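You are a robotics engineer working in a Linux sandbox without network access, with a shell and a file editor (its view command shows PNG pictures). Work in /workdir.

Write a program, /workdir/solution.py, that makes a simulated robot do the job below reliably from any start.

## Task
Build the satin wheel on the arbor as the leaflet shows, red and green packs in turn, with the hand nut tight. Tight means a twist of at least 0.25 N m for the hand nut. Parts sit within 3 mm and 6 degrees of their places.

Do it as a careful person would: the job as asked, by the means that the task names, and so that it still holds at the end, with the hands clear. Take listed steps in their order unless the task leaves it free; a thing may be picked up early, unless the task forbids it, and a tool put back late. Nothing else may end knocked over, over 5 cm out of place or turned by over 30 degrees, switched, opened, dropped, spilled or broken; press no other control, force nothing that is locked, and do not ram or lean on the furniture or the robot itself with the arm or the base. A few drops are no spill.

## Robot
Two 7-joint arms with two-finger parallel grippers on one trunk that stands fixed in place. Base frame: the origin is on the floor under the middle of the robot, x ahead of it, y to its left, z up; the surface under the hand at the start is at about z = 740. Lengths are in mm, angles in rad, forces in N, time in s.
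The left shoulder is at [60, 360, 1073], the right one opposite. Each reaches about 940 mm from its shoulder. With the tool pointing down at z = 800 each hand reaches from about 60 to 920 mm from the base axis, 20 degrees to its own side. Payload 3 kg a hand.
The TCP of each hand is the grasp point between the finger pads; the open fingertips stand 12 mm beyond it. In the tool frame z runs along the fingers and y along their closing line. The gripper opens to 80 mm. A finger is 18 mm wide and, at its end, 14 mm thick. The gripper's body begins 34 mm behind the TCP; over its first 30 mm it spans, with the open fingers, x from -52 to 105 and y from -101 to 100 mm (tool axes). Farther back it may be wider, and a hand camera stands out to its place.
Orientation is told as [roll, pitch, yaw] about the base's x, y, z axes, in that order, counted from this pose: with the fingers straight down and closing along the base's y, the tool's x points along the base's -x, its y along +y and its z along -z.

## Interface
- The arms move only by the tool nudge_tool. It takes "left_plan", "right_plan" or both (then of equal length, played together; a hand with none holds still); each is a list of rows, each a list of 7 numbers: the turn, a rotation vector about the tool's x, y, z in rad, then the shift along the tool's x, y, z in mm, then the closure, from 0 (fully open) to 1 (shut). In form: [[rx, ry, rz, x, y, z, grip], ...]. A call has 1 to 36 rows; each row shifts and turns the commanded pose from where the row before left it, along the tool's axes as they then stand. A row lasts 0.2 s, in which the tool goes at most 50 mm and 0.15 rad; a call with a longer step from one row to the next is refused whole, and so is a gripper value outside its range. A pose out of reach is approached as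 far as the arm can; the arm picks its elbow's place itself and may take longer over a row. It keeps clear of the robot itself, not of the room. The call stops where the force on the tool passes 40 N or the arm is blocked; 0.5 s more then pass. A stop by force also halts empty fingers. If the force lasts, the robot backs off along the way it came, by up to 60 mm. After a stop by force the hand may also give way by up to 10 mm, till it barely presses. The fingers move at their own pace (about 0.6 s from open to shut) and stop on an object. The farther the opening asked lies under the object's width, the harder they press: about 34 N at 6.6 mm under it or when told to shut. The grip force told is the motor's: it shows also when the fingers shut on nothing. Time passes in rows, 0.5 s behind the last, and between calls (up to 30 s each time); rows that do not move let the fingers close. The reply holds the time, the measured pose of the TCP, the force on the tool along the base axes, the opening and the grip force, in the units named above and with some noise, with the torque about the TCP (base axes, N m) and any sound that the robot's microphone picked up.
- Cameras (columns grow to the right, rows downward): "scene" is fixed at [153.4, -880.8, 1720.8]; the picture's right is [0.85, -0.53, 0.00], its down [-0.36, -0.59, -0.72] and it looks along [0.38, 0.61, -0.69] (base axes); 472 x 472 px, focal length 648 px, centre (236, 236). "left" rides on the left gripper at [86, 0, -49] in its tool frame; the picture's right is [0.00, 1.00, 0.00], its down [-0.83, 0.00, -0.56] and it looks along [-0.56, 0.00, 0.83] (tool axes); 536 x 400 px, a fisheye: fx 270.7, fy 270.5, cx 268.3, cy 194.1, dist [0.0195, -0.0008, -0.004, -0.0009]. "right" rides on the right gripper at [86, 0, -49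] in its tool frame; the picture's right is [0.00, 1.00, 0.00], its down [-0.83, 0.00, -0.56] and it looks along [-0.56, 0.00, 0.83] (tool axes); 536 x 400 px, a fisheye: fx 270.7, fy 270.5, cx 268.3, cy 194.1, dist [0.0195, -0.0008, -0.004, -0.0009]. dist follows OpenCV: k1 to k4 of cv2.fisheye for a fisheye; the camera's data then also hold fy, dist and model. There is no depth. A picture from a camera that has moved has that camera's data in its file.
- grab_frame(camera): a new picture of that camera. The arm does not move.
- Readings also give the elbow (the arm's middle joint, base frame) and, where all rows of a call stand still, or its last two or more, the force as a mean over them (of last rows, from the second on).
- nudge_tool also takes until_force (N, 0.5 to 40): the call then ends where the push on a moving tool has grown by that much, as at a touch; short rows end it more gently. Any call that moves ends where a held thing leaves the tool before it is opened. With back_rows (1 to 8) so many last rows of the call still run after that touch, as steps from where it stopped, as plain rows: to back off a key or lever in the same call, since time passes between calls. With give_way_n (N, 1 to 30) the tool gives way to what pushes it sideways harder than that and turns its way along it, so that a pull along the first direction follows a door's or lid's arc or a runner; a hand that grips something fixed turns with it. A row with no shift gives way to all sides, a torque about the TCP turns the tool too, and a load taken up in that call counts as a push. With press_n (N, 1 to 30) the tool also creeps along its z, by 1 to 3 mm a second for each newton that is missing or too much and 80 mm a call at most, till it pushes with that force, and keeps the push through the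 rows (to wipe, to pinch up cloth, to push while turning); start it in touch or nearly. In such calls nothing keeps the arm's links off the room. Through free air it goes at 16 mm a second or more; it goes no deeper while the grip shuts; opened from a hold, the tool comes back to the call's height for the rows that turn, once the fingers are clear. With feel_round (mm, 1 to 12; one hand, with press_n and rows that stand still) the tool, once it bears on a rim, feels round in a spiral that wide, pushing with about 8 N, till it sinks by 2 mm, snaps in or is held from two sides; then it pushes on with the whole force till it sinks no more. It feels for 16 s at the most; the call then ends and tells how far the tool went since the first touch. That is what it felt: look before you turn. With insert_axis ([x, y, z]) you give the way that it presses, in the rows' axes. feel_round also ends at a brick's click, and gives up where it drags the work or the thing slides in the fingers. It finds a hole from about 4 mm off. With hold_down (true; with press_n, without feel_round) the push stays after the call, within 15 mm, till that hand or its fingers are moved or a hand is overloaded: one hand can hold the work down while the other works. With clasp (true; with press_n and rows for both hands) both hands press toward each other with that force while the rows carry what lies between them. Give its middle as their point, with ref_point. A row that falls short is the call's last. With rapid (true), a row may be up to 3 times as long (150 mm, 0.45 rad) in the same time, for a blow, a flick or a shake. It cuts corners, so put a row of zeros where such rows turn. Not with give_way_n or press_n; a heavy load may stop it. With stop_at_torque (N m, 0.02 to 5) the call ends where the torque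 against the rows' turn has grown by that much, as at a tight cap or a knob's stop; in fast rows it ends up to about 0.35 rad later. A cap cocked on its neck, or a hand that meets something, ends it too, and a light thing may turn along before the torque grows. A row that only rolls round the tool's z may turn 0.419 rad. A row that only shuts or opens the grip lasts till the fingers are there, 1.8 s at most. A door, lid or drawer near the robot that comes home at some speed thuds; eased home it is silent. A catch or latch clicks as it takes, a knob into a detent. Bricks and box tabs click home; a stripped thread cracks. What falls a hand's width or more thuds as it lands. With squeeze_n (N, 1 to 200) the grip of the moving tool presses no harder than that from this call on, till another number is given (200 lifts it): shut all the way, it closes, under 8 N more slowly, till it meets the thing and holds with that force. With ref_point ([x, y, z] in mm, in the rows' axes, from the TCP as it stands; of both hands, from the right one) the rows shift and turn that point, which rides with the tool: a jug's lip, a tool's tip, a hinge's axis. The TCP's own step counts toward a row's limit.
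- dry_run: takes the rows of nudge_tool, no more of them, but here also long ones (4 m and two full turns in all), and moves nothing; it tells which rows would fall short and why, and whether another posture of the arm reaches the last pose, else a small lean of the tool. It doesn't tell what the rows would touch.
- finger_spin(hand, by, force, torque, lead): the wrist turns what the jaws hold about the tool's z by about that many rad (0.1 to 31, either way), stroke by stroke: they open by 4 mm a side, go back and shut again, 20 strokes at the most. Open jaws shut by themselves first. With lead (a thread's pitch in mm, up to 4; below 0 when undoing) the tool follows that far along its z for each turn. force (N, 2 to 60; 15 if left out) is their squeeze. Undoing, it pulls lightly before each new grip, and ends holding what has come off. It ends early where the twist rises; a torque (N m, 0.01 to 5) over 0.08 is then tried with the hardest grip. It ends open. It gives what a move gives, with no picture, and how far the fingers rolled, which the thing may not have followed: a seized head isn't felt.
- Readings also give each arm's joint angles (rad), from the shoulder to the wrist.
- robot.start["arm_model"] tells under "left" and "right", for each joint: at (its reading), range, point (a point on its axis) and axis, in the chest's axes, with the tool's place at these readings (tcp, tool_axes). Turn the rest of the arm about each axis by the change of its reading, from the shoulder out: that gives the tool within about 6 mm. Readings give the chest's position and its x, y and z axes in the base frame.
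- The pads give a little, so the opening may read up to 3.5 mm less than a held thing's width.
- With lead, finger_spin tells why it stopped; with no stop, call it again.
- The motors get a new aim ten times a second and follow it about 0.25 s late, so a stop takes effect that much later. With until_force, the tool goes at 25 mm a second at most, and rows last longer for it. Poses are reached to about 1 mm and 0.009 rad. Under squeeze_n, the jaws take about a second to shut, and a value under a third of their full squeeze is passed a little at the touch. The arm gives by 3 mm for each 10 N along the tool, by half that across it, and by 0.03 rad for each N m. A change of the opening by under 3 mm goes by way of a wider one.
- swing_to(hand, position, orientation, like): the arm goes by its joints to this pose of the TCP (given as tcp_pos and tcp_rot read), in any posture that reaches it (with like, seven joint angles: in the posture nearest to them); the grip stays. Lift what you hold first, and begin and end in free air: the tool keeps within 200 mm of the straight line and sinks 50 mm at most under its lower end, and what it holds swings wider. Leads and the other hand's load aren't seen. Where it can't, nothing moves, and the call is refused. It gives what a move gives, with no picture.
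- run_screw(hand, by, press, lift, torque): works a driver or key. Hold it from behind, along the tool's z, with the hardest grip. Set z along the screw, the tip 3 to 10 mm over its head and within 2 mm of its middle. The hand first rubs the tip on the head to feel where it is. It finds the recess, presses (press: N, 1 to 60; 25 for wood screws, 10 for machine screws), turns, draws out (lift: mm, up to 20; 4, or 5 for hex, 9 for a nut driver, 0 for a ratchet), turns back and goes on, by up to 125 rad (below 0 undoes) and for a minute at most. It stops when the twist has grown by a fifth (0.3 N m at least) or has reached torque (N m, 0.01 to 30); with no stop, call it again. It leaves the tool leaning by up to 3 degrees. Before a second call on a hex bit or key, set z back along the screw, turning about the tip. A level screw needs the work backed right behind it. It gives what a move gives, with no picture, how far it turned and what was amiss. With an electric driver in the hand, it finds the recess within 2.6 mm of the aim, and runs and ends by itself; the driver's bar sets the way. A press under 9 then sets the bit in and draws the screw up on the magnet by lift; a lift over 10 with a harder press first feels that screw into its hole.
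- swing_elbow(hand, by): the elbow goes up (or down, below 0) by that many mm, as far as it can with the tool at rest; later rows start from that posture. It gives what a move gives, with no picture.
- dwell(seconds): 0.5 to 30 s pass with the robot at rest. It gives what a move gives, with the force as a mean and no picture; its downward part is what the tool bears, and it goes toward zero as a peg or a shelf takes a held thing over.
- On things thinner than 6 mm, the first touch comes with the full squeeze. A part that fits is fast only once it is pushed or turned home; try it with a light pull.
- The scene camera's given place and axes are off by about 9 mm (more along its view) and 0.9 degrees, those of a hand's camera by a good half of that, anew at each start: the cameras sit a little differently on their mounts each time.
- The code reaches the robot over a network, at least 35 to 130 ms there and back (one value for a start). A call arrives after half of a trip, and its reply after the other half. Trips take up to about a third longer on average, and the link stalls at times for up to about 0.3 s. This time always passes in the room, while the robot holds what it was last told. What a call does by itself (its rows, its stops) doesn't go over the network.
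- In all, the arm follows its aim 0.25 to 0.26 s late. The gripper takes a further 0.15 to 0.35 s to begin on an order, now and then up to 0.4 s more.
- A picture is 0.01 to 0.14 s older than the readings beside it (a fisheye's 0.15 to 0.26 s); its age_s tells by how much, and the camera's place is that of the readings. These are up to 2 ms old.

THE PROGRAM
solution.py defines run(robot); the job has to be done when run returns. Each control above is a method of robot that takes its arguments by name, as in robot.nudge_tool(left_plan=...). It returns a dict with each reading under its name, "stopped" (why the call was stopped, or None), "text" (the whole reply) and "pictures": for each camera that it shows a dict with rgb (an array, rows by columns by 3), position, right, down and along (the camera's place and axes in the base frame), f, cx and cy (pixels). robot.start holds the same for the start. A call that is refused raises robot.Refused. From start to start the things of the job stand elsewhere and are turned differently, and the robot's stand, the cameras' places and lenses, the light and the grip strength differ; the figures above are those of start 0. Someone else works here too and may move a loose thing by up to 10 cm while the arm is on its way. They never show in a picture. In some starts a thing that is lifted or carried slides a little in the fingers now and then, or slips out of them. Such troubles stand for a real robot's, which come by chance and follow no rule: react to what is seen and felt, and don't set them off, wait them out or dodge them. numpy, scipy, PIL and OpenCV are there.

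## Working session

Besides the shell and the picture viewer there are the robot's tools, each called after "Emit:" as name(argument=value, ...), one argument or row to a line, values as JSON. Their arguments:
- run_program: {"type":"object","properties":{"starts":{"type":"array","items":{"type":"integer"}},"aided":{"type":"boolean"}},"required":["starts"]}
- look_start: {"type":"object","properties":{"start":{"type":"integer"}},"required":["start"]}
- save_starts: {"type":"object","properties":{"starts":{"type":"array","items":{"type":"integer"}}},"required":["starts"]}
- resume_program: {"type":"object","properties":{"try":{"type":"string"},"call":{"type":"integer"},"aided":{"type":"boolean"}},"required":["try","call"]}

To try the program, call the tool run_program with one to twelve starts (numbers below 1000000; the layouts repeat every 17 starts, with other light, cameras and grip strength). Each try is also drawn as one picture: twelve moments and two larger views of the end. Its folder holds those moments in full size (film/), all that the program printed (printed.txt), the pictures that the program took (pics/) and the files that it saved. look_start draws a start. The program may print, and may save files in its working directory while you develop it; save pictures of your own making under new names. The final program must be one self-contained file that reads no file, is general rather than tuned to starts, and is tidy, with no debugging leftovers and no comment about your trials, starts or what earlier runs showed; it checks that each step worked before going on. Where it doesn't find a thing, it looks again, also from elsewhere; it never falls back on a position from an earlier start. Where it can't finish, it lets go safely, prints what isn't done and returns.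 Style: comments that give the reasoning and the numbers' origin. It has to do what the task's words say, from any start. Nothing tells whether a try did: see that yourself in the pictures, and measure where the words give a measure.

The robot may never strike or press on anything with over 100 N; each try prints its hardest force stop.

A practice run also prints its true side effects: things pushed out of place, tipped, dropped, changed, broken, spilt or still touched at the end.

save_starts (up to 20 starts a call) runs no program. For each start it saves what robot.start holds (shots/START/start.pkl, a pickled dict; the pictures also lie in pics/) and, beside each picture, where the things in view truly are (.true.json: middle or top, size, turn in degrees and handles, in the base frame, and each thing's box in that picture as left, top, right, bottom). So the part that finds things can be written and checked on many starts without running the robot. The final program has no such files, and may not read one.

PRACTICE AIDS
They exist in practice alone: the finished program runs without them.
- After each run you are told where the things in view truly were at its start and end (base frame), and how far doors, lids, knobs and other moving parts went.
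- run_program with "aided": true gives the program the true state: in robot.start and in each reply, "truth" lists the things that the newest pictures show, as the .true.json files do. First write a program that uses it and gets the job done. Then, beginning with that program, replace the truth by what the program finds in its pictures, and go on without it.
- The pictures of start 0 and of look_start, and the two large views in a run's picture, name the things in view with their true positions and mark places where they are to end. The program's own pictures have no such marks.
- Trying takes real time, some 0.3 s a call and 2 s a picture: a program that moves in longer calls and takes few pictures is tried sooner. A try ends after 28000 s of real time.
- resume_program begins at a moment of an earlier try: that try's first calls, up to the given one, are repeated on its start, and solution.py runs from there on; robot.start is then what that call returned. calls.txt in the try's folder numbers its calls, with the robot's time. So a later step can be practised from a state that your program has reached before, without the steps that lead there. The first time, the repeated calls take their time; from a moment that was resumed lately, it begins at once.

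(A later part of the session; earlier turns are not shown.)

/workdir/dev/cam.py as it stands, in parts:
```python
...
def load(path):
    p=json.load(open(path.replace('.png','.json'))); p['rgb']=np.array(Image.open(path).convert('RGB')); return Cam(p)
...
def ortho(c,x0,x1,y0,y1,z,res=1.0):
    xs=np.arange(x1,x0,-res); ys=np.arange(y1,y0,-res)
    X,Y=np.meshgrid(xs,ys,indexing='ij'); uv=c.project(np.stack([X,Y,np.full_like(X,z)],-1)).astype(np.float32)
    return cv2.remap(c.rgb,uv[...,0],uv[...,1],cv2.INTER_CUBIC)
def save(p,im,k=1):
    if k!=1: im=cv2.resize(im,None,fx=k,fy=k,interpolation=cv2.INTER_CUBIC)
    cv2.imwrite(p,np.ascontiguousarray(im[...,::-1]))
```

View /workdir/viz/a.png

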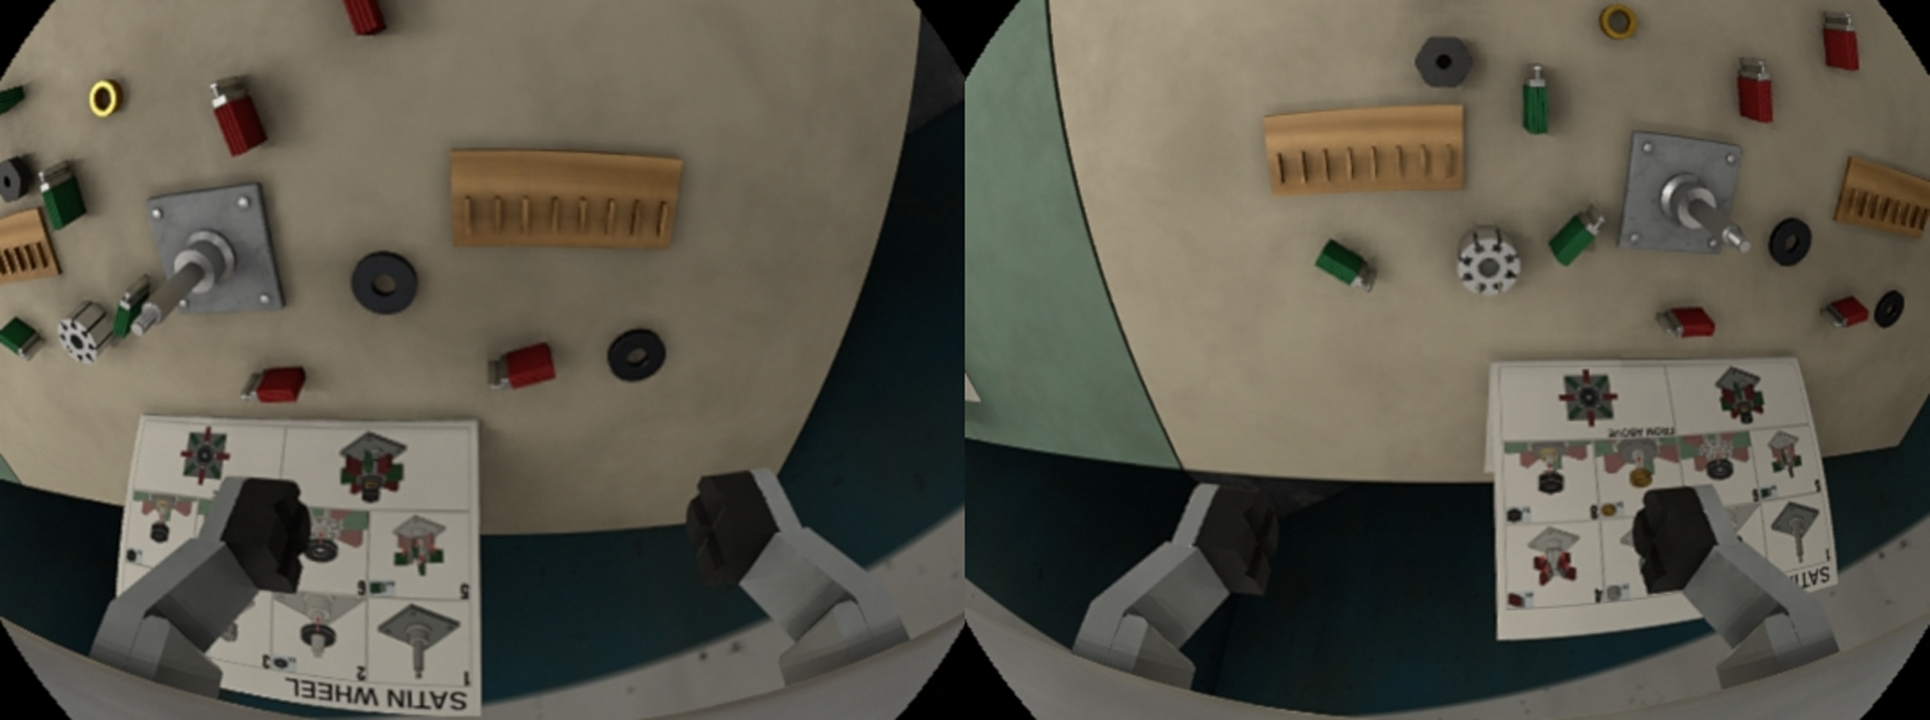

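```bash
cd /workdir; cat > dev/mot.py <<'E'
import numpy as np, math
from scipy.spatial.transform import Rotation as Rot
R0=np.diag([-1.,1.,-1.])
def rpy(r,p,y): return Rot.from_euler('xyz',[r,p,y]).as_matrix()@R0
class Bot:
    def __init__(s,robot):
        s.r=robot; s.last=robot.start; s.grip={'left':0.,'right':0.}
    def pose(s,h):
        return np.array(s.last[h+'_tcp_pos'],float), rpy(*s.last[h+'_tcp_rot'])
    def rows(s,p,R,p1,R1,g,step=40,astep=0.12):
        rv=Rot.from_matrix(R.T@R1).as_rotvec()
        n=max(1,math.ceil(np.linalg.norm(p1-p)/step),math.ceil(np.linalg.norm(rv)/astep))
        out=[]; Rc=R
        for i in range(n):
            out.append([*(rv/n),*(Rc.T@(p1-p)/n),g]); Rc=Rc@Rot.from_rotvec(rv/n).as_matrix()
        return [[float(v) for v in r] for r in out]
    def move(s,h,p1,R1=None,step=40,**kw):
        p,R=s.pose(h); R1=R if R1 is None else R1; p1=np.array(p1,float)
        rows=s.rows(p,R,p1,R1,s.grip[h],step)
        for i in range(0,len(rows),36):
            s.last=s.r.nudge_tool(**{h+'_plan':rows[i:i+36]},**kw)
            if s.last['stopped']: break
        p,R=s.pose(h)
        print('move',h,p1.round(1),'err',(p-p1).round(2),np.degrees(Rot.from_matrix(R@R1.T).as_rotvec()).round(2),s.last['stopped'],'F',s.last[h+'_wrist_force'],'t',s.last['clock'],list(s.last.get('pictures',{}).keys()))
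        return s.last
    def setgrip(s,h,g,**kw):
        s.grip[h]=g
        s.last=s.r.nudge_tool(**{h+'_plan':[[0,0,0,0,0,0,g]]},**kw)
        print('grip',h,g,s.last[h+'_grip_width'],s.last[h+'_gripper_force'])
    def snap(s,h):
        r=s.r.grab_frame(camera=h); return r
    def camto(s,h,c,R):
        return s.move(h,np.array(c)-R@np.array([86,0,-49.]),R)
E
cat dev/mot.py > solution.py; cat >> solution.py <<'E'
def run(robot):
    b=Bot(robot)
    b.move('right',[500,-400,1100])
    R=rpy(0,-math.radians(28),0)
    along=R@np.array([-0.5633,0,0.8262]); print(along)
    first=True
    for f in (0.78,0.5,0.22):
        for y in (130,10,-110):
            t=np.array([870+140*f,y,740+264*f])
            r=b.camto('left',t-along*150+np.array([0,0,0]),R)
            if first: print(r['text'])
            r=b.snap('left')
            if first: print(r['text'],r.keys()); first=False
    b.move('left',[650,100,1050],rpy(0,0,0))
    b.camto('left',[520,-20,930],rpy(0,0,0)); b.snap('left')
    b.camto('left',[500,-20,880],rpy(0,-0.6,0)); b.snap('left')
    b.move('left',[600,100,1050],rpy(0,0,0))
    b.move('left',[550,36,860],rpy(0,0,0)); b.snap('left')
    b.move('left',[580,36,830],rpy(0,0,0)); b.snap('left')
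    b.move('left',[600,300,1050],rpy(0,0,0))
    b.move('right',[741,-214,950],rpy(0,0,0))
    b.move('right',[790,-214,850],rpy(0,0,0)); b.snap('right')
    b.move('right',[741,-214,820],rpy(0,0,0)); b.snap('right')
    b.move('right',[600,-177,850],rpy(0,0,0))
    b.move('right',[640,-177,820],rpy(0,0,0)); b.snap('right')
    b.move('right',[540,-254,820],rpy(0,0,0)); b.snap('right')
    b.move('right',[450,-254,800],rpy(0,0,0)); b.snap('right')
    b.move('right',[450,-254,1000],rpy(0,0,0))
E
```

```text
(no output)
```

Emit:
run_program(
  starts=[0],
  aided=true,
)

```text
start 0: the program ran to its end; ended at 40 s after 43 calls; force stops 0; side effects: none; picture: runs/003_start0/film.png
truly, at the start (base frame, mm): wheel flange middle [788.0, 371.0, 745.0], turned 77.0 degrees; wheel flange middle [709.0, 137.0, 745.0], turned 99.0 degrees; slotted hub middle [741.0, -214.0, 760.0], turned -109.0 degrees; red fleece pack middle [789.0, 256.0, 760.0], turned 108.0 degrees; red fleece pack middle [473.0, 138.0, 760.0], turned 17.0 degrees; red fleece pack middle [550.0, 36.0, 760.0], turned 14.0 degrees; red fleece pack middle [810.0, 12.0, 760.0], turned 94.0 degrees; green fleece pack middle [712.0, -128.0, 760.0], turned -38.0 degrees; green fleece pack middle [475.0, -254.0, 760.0], turned 98.0 degrees; green fleece pack middle [585.0, -177.0, 760.0], turned 3.0 degrees; green fleece pack middle [747.0, -351.0, 760.0], turned -125.0 degrees; brass collar middle [510.0, -103.0, 746.0], turned -57.0 degrees; hand nut middle [555.0, -255.0, 753.0], turned 89.0 degrees; pack rack middle [635.0, 290.0, 748.0], turned -90.0 degrees; pack rack middle [635.0, -330.0, 748.0], turned -90.0 degrees
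truly, at the end (base frame, mm): wheel flange middle [788.0, 371.0, 745.0], turned 77.0 degrees; wheel flange middle [709.0, 137.0, 745.0], turned 99.0 degrees; slotted hub middle [741.0, -214.0, 760.0], turned -109.0 degrees; red fleece pack middle [789.0, 256.0, 760.0], turned 108.0 degrees; red fleece pack middle [473.0, 138.0, 760.0], turned 17.0 degrees; red fleece pack middle [550.0, 36.0, 760.0], turned 14.0 degrees; red fleece pack middle [810.0, 12.0, 760.0], turned 94.0 degrees; green fleece pack middle [712.0, -128.0, 760.0], turned -38.0 degrees; green fleece pack middle [475.0, -254.0, 760.0], turned 98.0 degrees; green fleece pack middle [585.0, -177.0, 760.0], turned 3.0 degrees; green fleece pack middle [747.0, -351.0, 760.0], turned -125.0 degrees; brass collar middle [510.0, -103.0, 746.0], turned -57.0 degrees; hand nut middle [555.0, -255.0, 753.0], turned 89.0 degrees; pack rack middle [635.0, 290.0, 748.0], turned -90.0 degrees; pack rack middle [635.0, -330.0, 748.0], turned -90.0 degrees
aken', 'truth', 'pictures'])
move left [ 945.4   10.  1012.8] err [-35.85 129.3    7.41] [0.1  2.79 0.22] None F [-0.1, -0.1, -0.4] t 5.8 []
move left [ 945.4 -110.  1012.8] err [-37.15 245.3    7.31] [0.1  2.79 0.22] None F [0.1, -0.7, -0.6] t 6.7 []
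move left [906.2 130.  938.9] err [ 1.05 -0.6   1.43] [-0.1  -0.19 -0.28] None F [-0.6, -1.1, 0.4] t 8.2 []
move left [906.2  10.  938.9] err [ 0.25 73.8  -0.37] [-0.1  -0.02 -0.28] None F [0.0, 0.1, 0.7] t 9.4 []
move left [ 906.2 -110.   938.9] err [-4.500e-01  1.907e+02  1.300e-01] [-0.1  -0.07 -0.28] None F [0.1, -0.1, -1.3] t 10.3 []
move left [867.  130.  864.9] err [-1.45 -1.1   0.25] [ 0.   -0.02  0.23] None F [-0.2, -0.2, 1.2] t 11.8 []
move left [867.   10.  864.9] err [-0.05 -0.3  -0.95] [-0.1  -0.13 -0.17] None F [-0.4, -0.1, 0.3] t 13.2 []
move left [ 867.  -110.   864.9] err [5.000e-02 1.078e+02 5.000e-02] [-0.1   0.04 -0.17] None F [0.4, 0.8, -0.4] t 14.2 []
move left [ 650.  100. 1050.] err [-0.4 -1.2  1.1] [ 0.   -0.23  0.  ] None F [0.3, 0.4, -0.4] t 17.1 []
move left [606. -20. 881.] err [-0.8  1.4  0.1] [0.17 0.11 0.23] None F [-1.6, -0.8, -0.7] t 18.9 []
move left [598.6 -20.  888.1] err [-0.15 -0.6  -0.32] [-0.19  0.46 -0.24] None F [-0.5, -0.5, 0.4] t 20.9 []
move left [ 600.  100. 1050.] err [-1.2  0.7  0.4] [-0.06 -0.4  -0.11] None F [0.2, -0.2, -0.5] t 22.9 []
move left [550.  36. 860.] err [ 1.8  0.3 -0.4] [0.23 0.   0.11] None F [0.1, 0.8, 1.2] t 24.6 []
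move left [580.  36. 830.] err [-0.9  0.  -0.1] [0.11 0.   0.  ] None F [-1.3, -0.2, 0.0] t 25.8 []
move left [ 600.  300. 1050.] err [ 0.3  1.  -1. ] [-0.4   0.17  0.  ] None F [0.6, 0.2, 0.5] t 28.3 []
move right [ 741. -214.  950.] err [0.8 0.  0.1] [-0.06  0.11  0.  ] None F [-0.1, 0.6, 1.1] t 30.6 []
move right [ 790. -214.  850.] err [ 0.7 -0.1  0.7] [0.   0.11 0.  ] None F [-0.2, -0.2, 0.6] t 31.8 []
move right [ 741. -214.  820.] err [-0.2  0.1  0.1] [ 0.   -0.29  0.  ] None F [0.2, -1.0, -0.1] t 32.9 []
move right [ 600. -177.  850.] err [-0.1 -0.5 -0.9] [ 0.   -0.29  0.  ] None F [-0.3, -0.2, -0.6] t 34.5 []
move right [ 640. -177.  820.] err [-0.9  0.6  1. ] [ 0.34  0.29 -0.  ] None F [-0.8, 0.1, 0.0] t 35.5 []
move right [ 540. -254.  820.] err [ 0.  -0.3  0.2] [0.   0.17 0.  ] None F [0.7, 0.0, -0.1] t 36.9 []
move right [ 450. -254.  800.] err [ 0.8 -0.6 -0.7] [-0.29 -0.29 -0.12] None F [0.6, 0.4, -0.4] t 38.2 []
move right [ 450. -254. 1000.] err [-0.3  1.2  0. ] [ 0.   -0.11  0.  ] None F [0.2, 0.1, -0.6] t 40.0 []
```

```bash
cd /workdir; ls runs/003_start0 runs/003_start0/*/; head -60 runs/003_start0/printed.txt | cut -c1-400; head -10 runs/003_start0/calls.txt | cut -c1-300
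```

```text
runs/003_start0:
calls.txt
film
film.png
pics
printed.txt
solution.py

runs/003_start0/film/:
00_0s.png
01_6s.png
02_6s.png
03_12s.png
04_17s.png
05_23s.png
06_23s.png
07_28s.png
08_35s.png
09_40s.png
10_40s.png
11_40s.png

runs/003_start0/pics/:
000_left.json
000_left.png
000_right.json
000_right.png
000_scene.json
000_scene.png
003_left.json
003_left.png
006_left.json
006_left.png
008_left.json
008_left.png
010_left.json
010_left.png
012_left.json
012_left.png
014_left.json
014_left.png
017_left.json
017_left.png
019_left.json
019_left.png
021_left.json
021_left.png
025_left.json
025_left.png
027_left.json
027_left.png
031_left.json
031_left.png
033_left.json
033_left.png
038_right.json
038_right.png
040_right.json
040_right.png
044_right.json
044_right.png
046_right.json
046_right.png
048_right.json
048_right.png
move right [ 500. -400. 1100.] err [-0.5  0.2 -0.8] [ 0.11 -0.06  0.11] None F [0.6, -0.1, 0.1] t 1.8 []
[ 0.88524178  0.         -0.46503797]
move left [ 945.4  130.  1012.8] err [-35.75  10.3    7.41] [0.1  2.9  0.22] None F [0.0, -0.4, 0.4] t 4.8 []
clock: 4.8
left_tcp_pos: [909.6, 140.3, 1020.2]
left_tcp_rot: [0.002, -0.438, 0.003]
left_wrist_force: [0.0, -0.4, 0.4]
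left_moment: [-0.03, 0.0, 0.03]
left_grip_width: 80.0
left_gripper_force: 0.0
left_joint angles: [0.267, 1.173, 0.024, 0.475, -0.159, 1.075, 0.321]
left_elbow: [371.6, 270.1, 1120.8]
left hand out of reach, approached as far as the arm can: row 10 (row 10: the arm is stretched; short by 37.0 mm and 0.052 rad)
right_tcp_pos: [499.2, -400.2, 1099.7]
right_tcp_rot: [0.0, 0.0, 0.0]
right_wrist_force: [0.2, 0.6, 0.0]
right_moment: [0.03, 0.0, 0.01]
right_grip_width: 80.0
right_gripper_force: 0.1
right_joint angles: [-0.021, -0.344, -0.065, 2.361, -0.024, 1.124, -0.072]
right_elbow: [30.0, -365.8, 1396.1]
left joints allow a turn about the tool's z of: [4.014, -1.745]
chest position: [-0.2, -0.0, 1073.1]
chest axes: [[1.0, 0.0, 0.0], [0.0, 1.0, 0.0], [0.0, 0.0, 1.0]]
taken dict_keys(['stopped', 'text', 'taken', 'truth', 'pictures'])
move left [ 945.4   10.  1012.8] err [-35.85 129.3    7.41] [0.1  2.79 0.22] None F [-0.1, -0.1, -0.4] t 5.8 []
move left [ 945.4 -110.  1012.8] err [-37.15 245.3    7.31] [0.1  2.79 0.22] None F [0.1, -0.7, -0.6] t 6.7 []
move left [906.2 130.  938.9] err [ 1.05 -0.6   1.43] [-0.1  -0.19 -0.28] None F [-0.6, -1.1, 0.4] t 8.2 []
move left [906.2  10.  938.9] err [ 0.25 73.8  -0.37] [-0.1  -0.02 -0.28] None F [0.0, 0.1, 0.7] t 9.4 []
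move left [ 906.2 -110.   938.9] err [-4.500e-01  1.907e+02  1.300e-01] [-0.1  -0.07 -0.28] None F [0.1, -0.1, -1.3] t 10.3 []
move left [867.  130.  864.9] err [-1.45 -1.1   0.25] [ 0.   -0.02  0.23] None F [-0.2, -0.2, 1.2] t 11.8 []
move left [867.   10.  864.9] err [-0.05 -0.3  -0.95] [-0.1  -0.13 -0.17] None F [-0.4, -0.1, 0.3] t 13.2 []
move left [ 867.  -110.   864.9] err [5.000e-02 1.078e+02 5.000e-02] [-0.1   0.04 -0.17] None F [0.4, 0.8, -0.4] t 14.2 []
move left [ 650.  100. 1050.] err [-0.4 -1.2  1.1] [ 0.   -0.23  0.  ] None F [0.3, 0.4, -0.4] t 17.1 []
move left [606. -20. 881.] err [-0.8  1.4  0.1] [0.17 0.11 0.23] None F [-1.6, -0.8, -0.7] t 18.9 []
move left [598.6 -20.  888.1] err [-0.15 -0.6  -0.32] [-0.19  0.46 -0.24] None F [-0.5, -0.5, 0.4] t 20.9 []
move left [ 600.  100. 1050.] err [-1.2  0.7  0.4] [-0.06 -0.4  -0.11] None F [0.2, -0.2, -0.5] t 22.9 []
move left [550.  36. 860.] err [ 1.8  0.3 -0.4] [0.23 0.   0.11] None F [0.1, 0.8, 1.2] t 24.6 []
move left [580.  36. 830.] err [-0.9  0.  -0.1] [0.11 0.   0.  ] None F [-1.3, -0.2, 0.0] t 25.8 []
move left [ 600.  300. 1050.] err [ 0.3  1.  -1. ] [-0.4   0.17  0.  ] None F [0.6, 0.2, 0.5] t 28.3 []
move right [ 741. -214.  950.] err [0.8 0.  0.1] [-0.06  0.11  0.  ] None F [-0.1, 0.6, 1.1] t 30.6 []
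move right [ 790. -214.  850.] err [ 0.7 -0.1  0.7] [0.   0.11 0.  ] None F [-0.2, -0.2, 0.6] t 31.8 []
move right [ 741. -214.  820.] err [-0.2  0.1  0.1] [ 0.   -0.29  0.  ] None F [0.2, -1.0, -0.1] t 32.9 []
move right [ 600. -177.  850.] err [-0.1 -0.5 -0.9] [ 0.   -0.29  0.  ] None F [-0.3, -0.2, -0.6] t 34.5 []
move right [ 640. -177.  820.] err [-0.9  0.6  1. ] [ 0.34  0.29 -0.  ] None F [-0.8, 0.1, 0.0] t 35.5 []
move right [ 540. -254.  820.] err [ 0.  -0.3  0.2] [0.   0.17 0.  ] None F [0.7, 0.0, -0.1] t 36.9 []
move right [ 450. -254.  800.] err [ 0.8 -0.6 -0.7] [-0.29 -0.29 -0.12] None F [0.6, 0.4, -0.4] t 38.2 []
move right [ 450. -254. 1000.] err [-0.3  1.2  0. ] [ 0.   -0.11  0.  ] None F [0.2, 0.1, -0.6] t 40.0 []
1 1.8 s nudge_tool
2 4.8 s nudge_tool
3 4.8 s grab_frame
4 5.8 s nudge_tool
5 5.9 s grab_frame
6 6.7 s nudge_tool
7 6.7 s grab_frame
8 8.2 s nudge_tool
9 8.2 s grab_frame
10 9.4 s nudge_tool
```

```bash
cd /workdir; cat > dev/t2.py <<'E'
import sys; sys.path.insert(0,'dev')
from cam import *
ims=[load(f'runs/003_start0/pics/{n:03d}_left.png').rgb[::-1,::-1] for n in (3,10,12,17,19,21)]
save('viz/a.png',np.vstack([np.hstack(ims[i:i+2]) for i in (0,2,4)]),1.7)
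E
python3 dev/t2.py
```

```text
(no output)
```

View /workdir/viz/a.png

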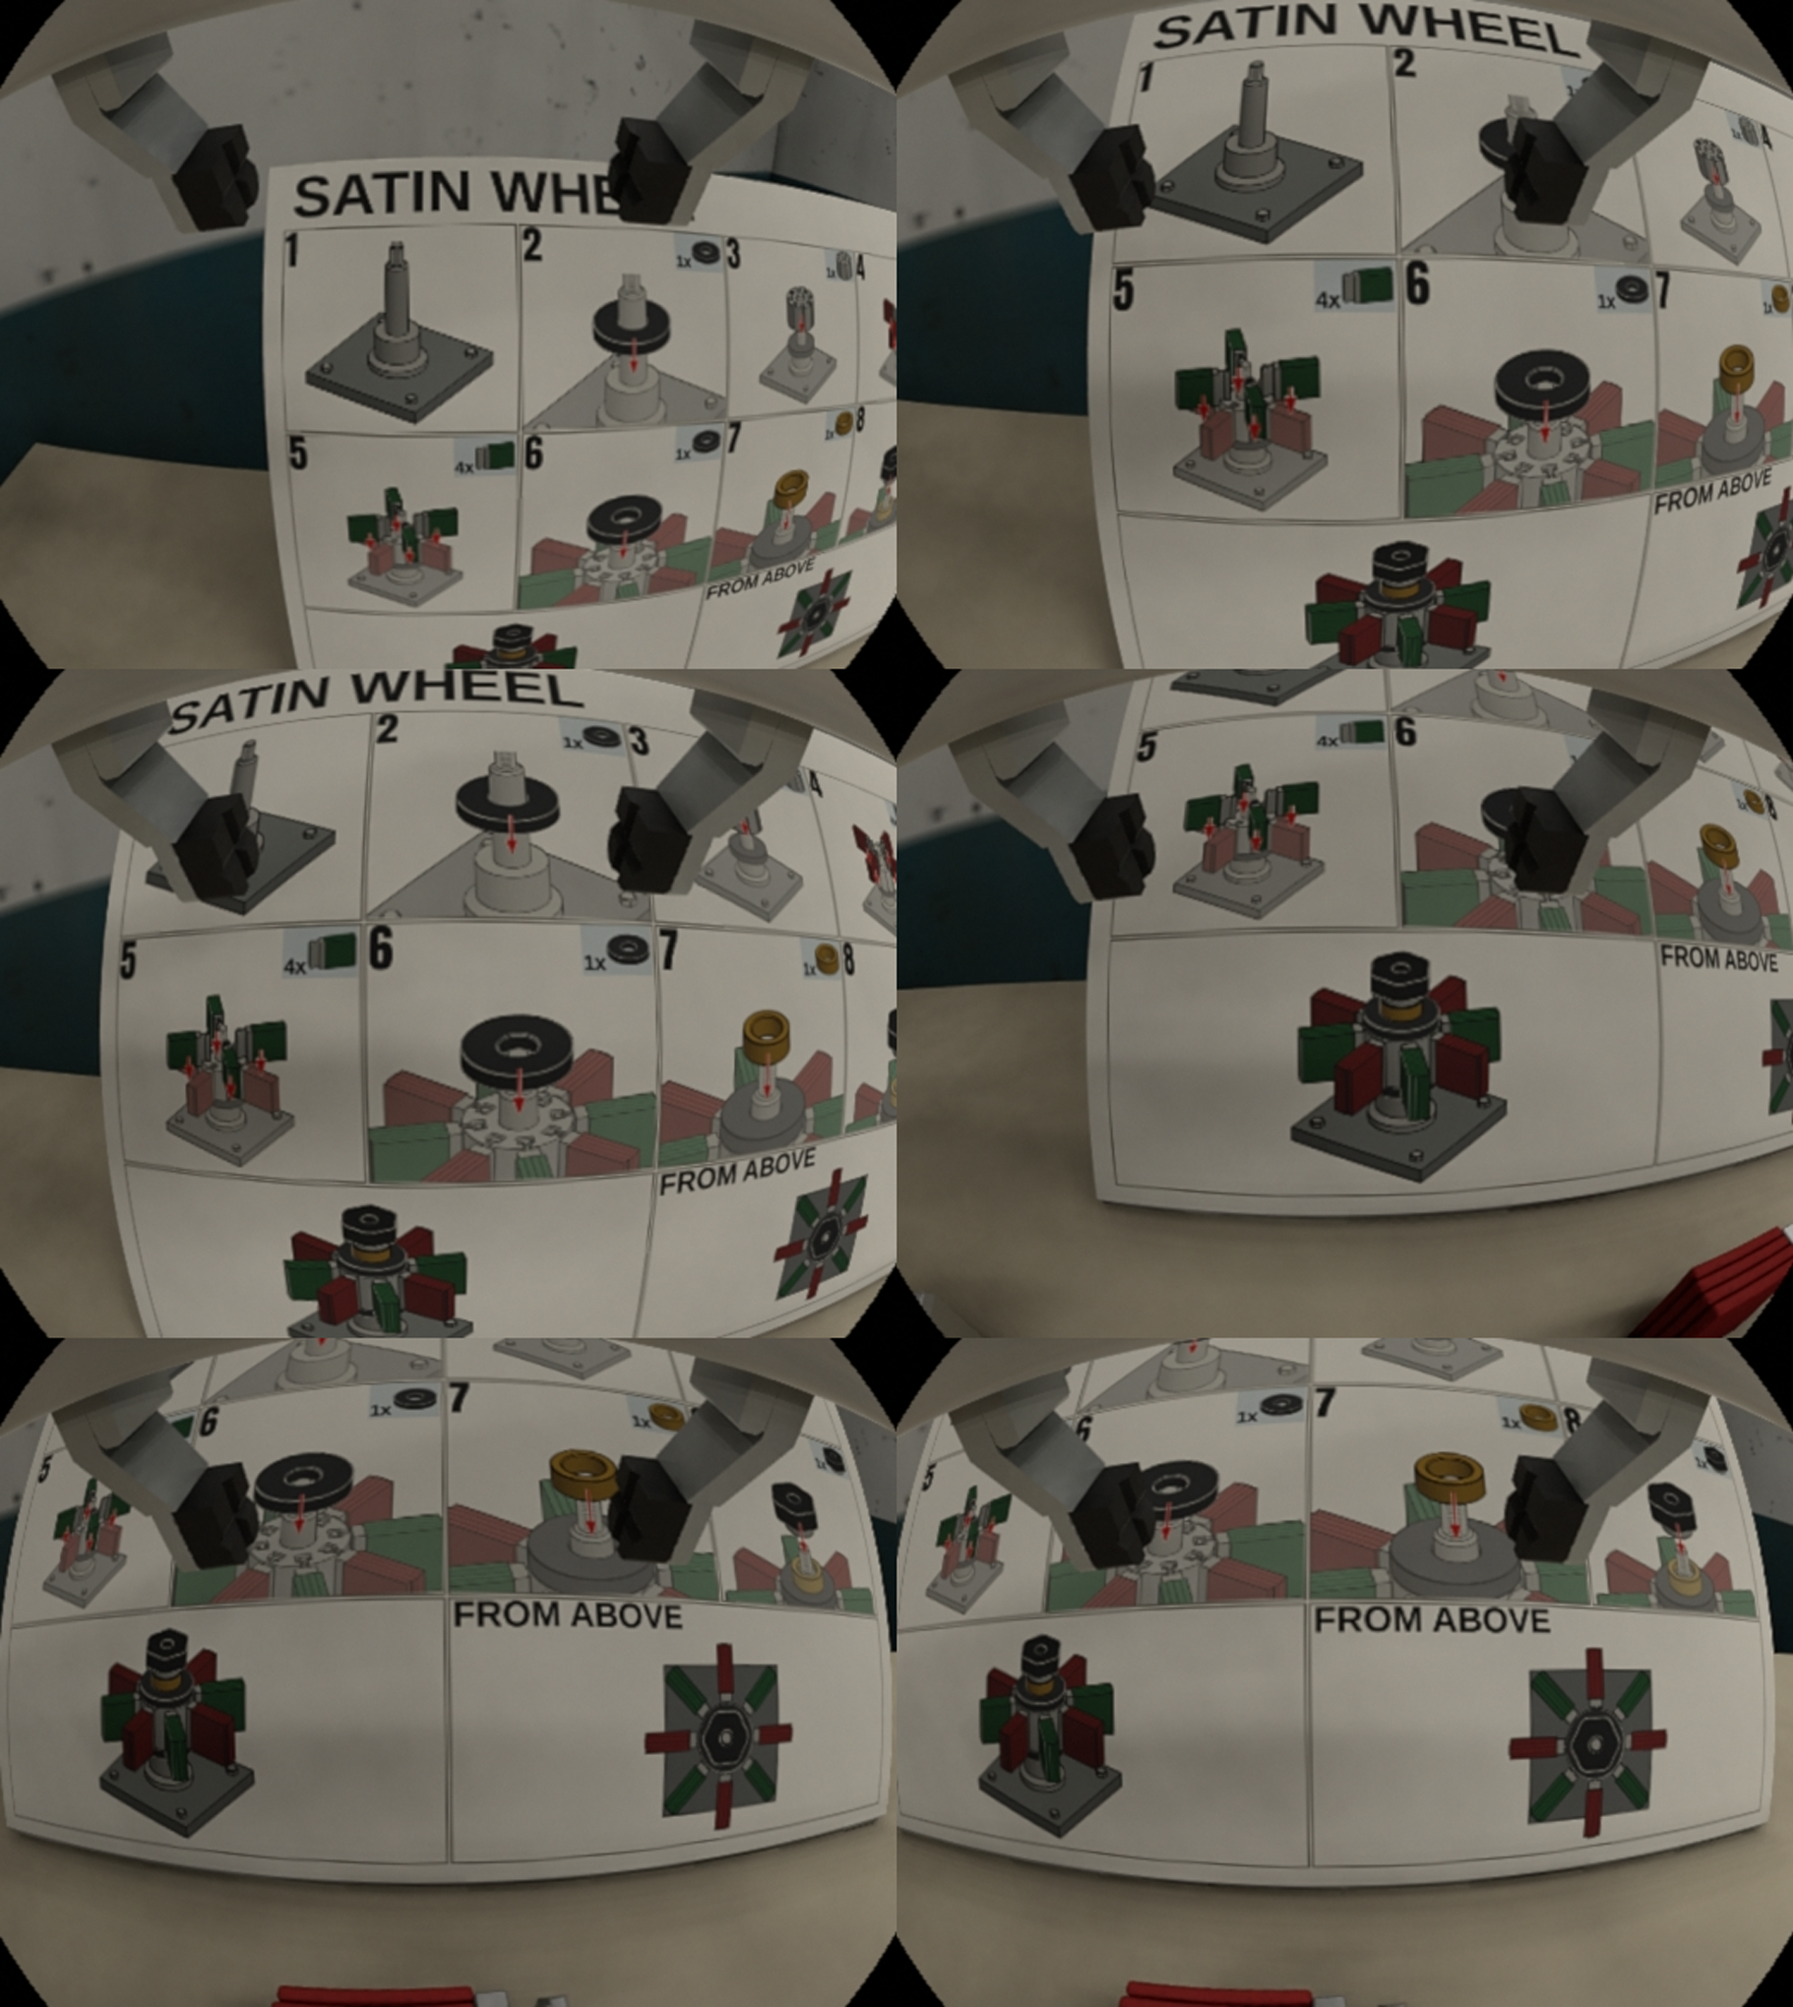

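```bash
cd /workdir; cat > dev/t2.py <<'E'
import sys; sys.path.insert(0,'dev')
from cam import *
ims=[load(f'runs/003_start0/pics/{n}.png').rgb for n in ('025_left','027_left','033_left','038_right','044_right','046_right')]
save('viz/a.png',np.vstack([np.hstack(ims[i:i+2]) for i in (0,2,4)]),1.65)
E
python3 dev/t2.py
```

```text
(no output)
```

View /workdir/viz/a.png

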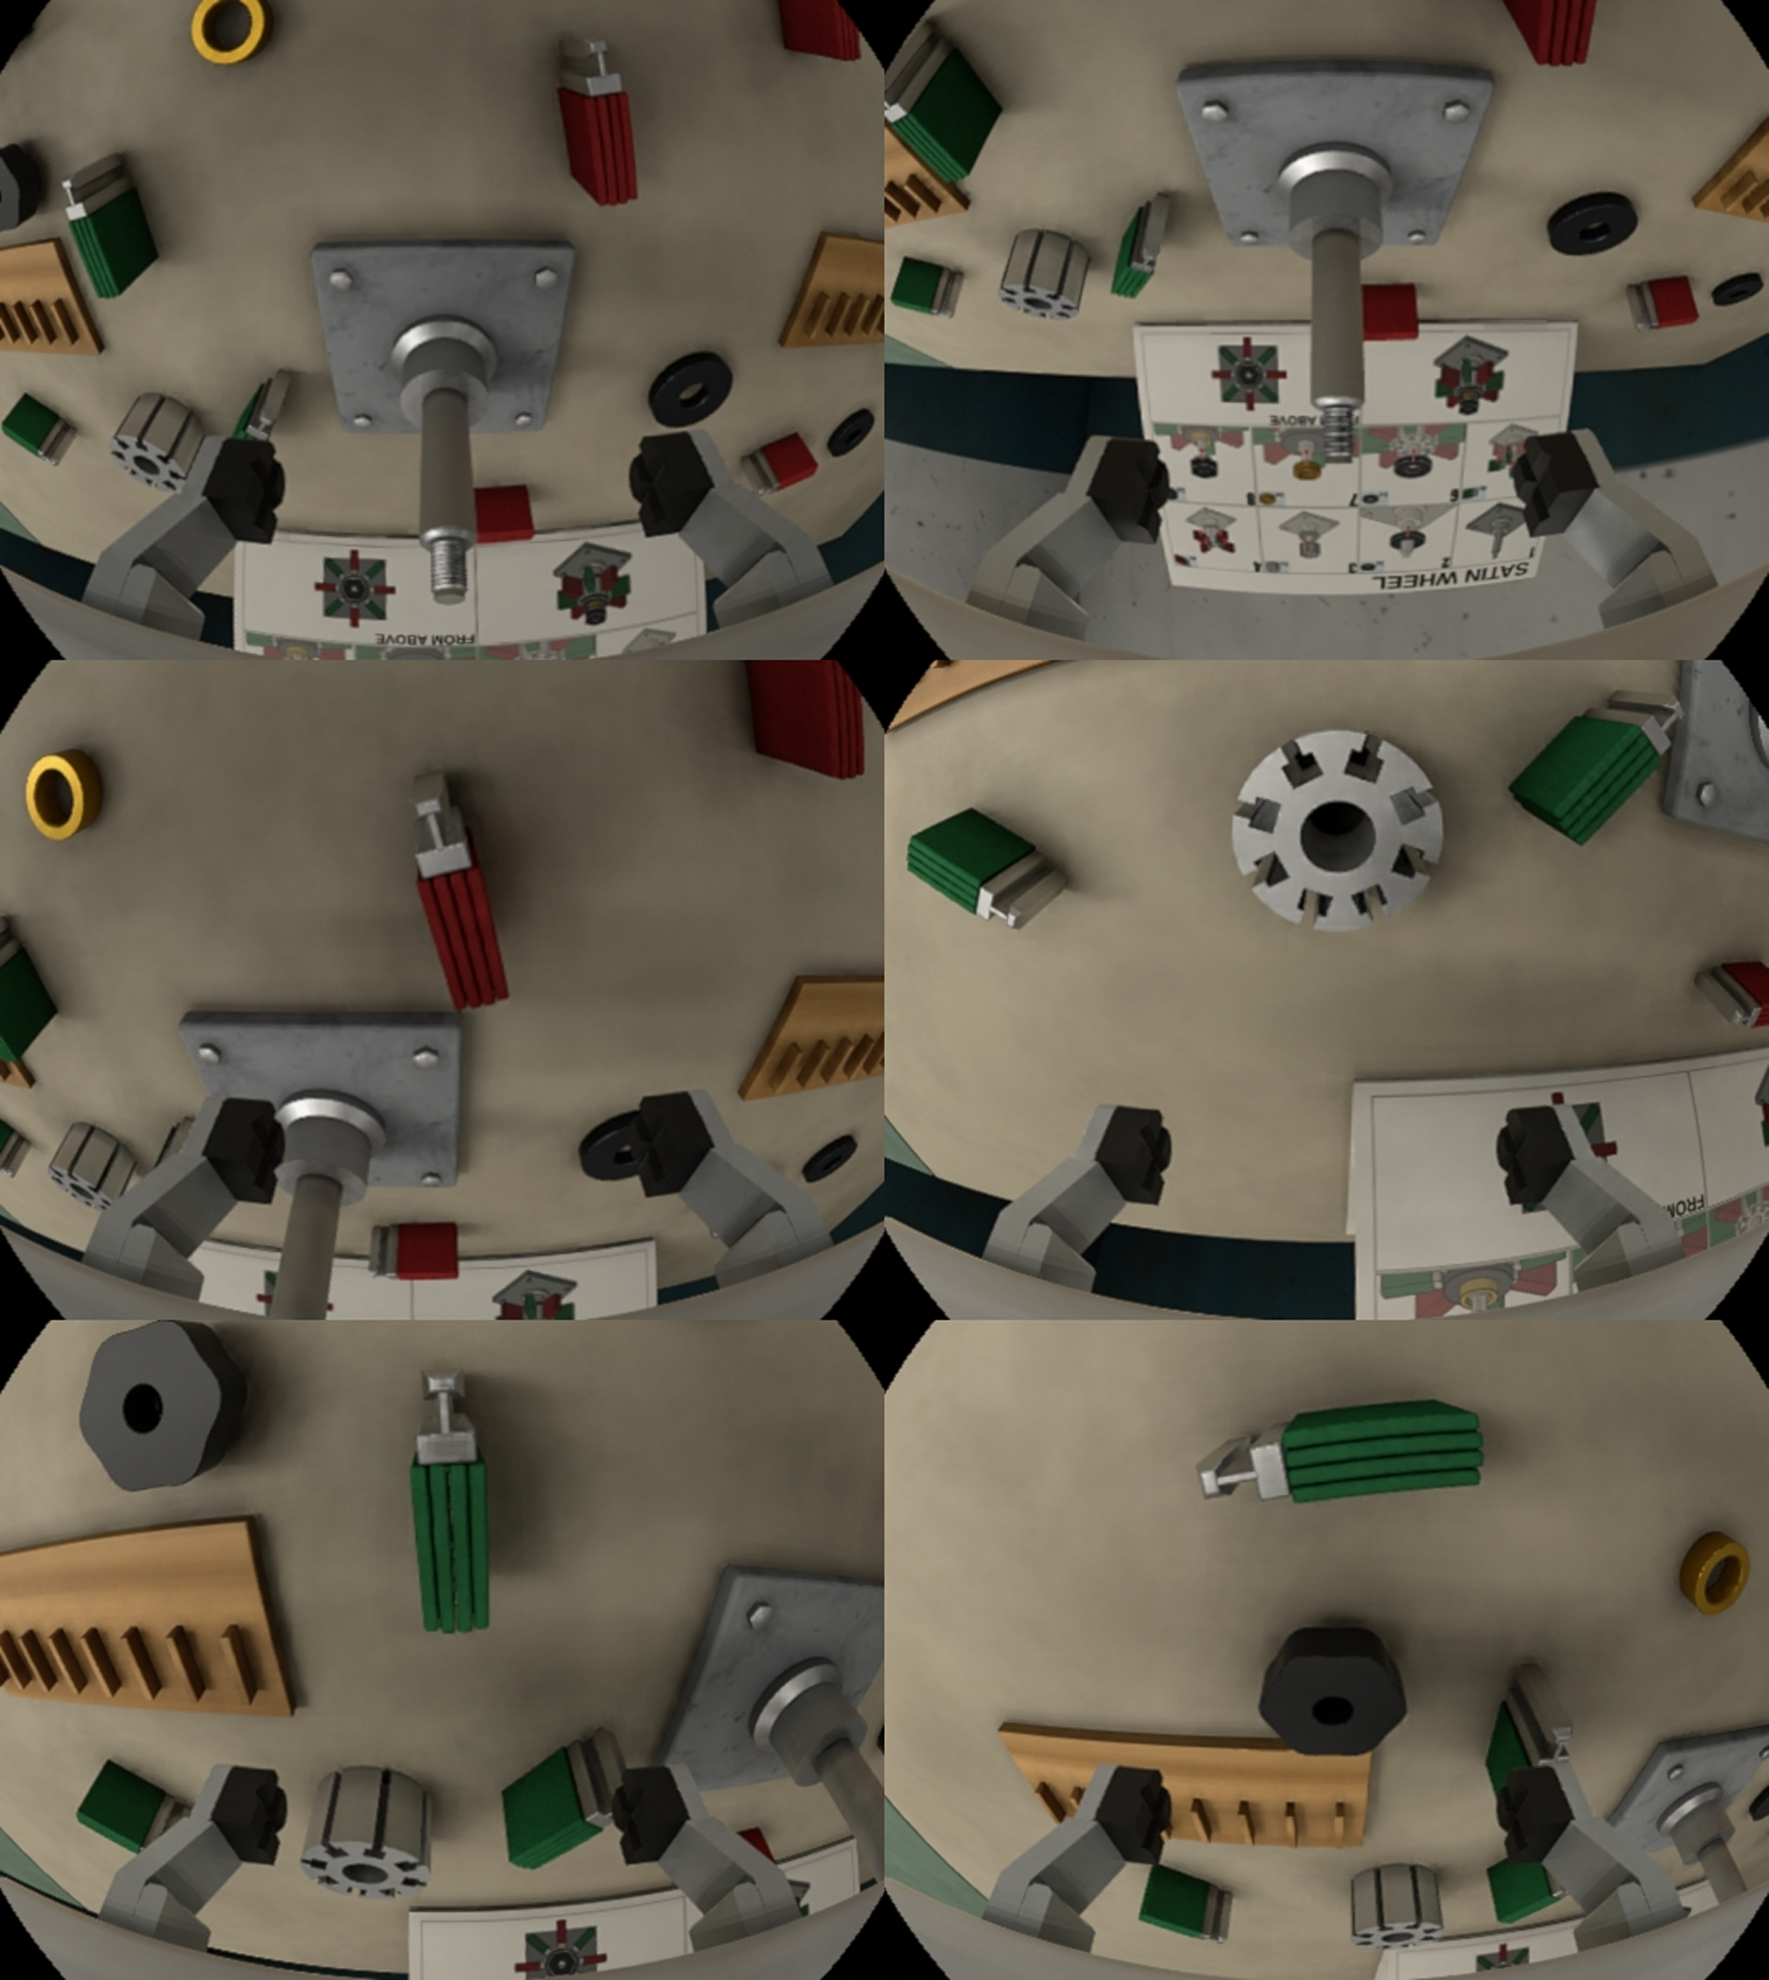

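View /workdir/runs/003_start0/film.png

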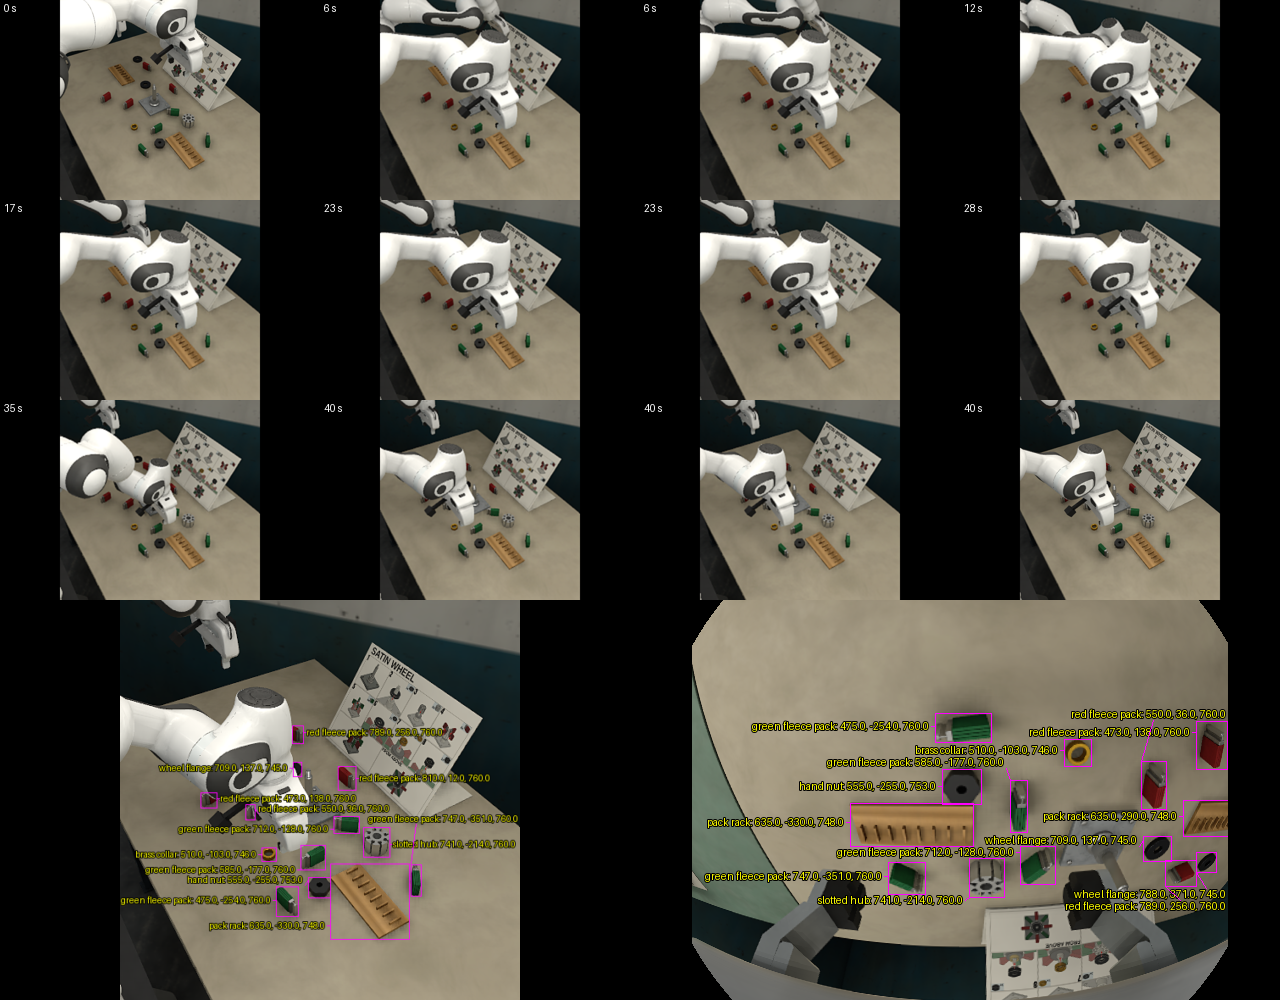

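```bash
cd /workdir; cat > dev/t2.py <<'E'
import sys; sys.path.insert(0,'dev')
from cam import *
c=load('runs/003_start0/pics/038_right.png')
a=ortho(c,701,781,-254,-174,780,0.1)
c=load('runs/003_start0/pics/044_right.png')
b=ortho(c,545,625,-217,-137,779,0.1)
im=np.hstack([a,b]).copy()
for i in range(0,1600,100):
    cv2.line(im,(i,0),(i,8),(255,255,0)); cv2.line(im,(0,i),(8,i),(255,255,0));cv2.line(im,(800,i),(808,i),(255,255,0))
save('viz/a.png',np.clip(im*1.4,0,255).astype(np.uint8))
E
python3 dev/t2.py; python3 -c "import numba" ; python3 -c "import mujoco"; which gcc
```

```text
Traceback (most recent call last):
  File "<string>", line 1, in <module>
    import numba
ModuleNotFoundError: No module named 'numba'
which: no gcc in (/usr/local/sbin:/usr/local/bin:/usr/sbin:/usr/bin:/sbin:/bin)
```

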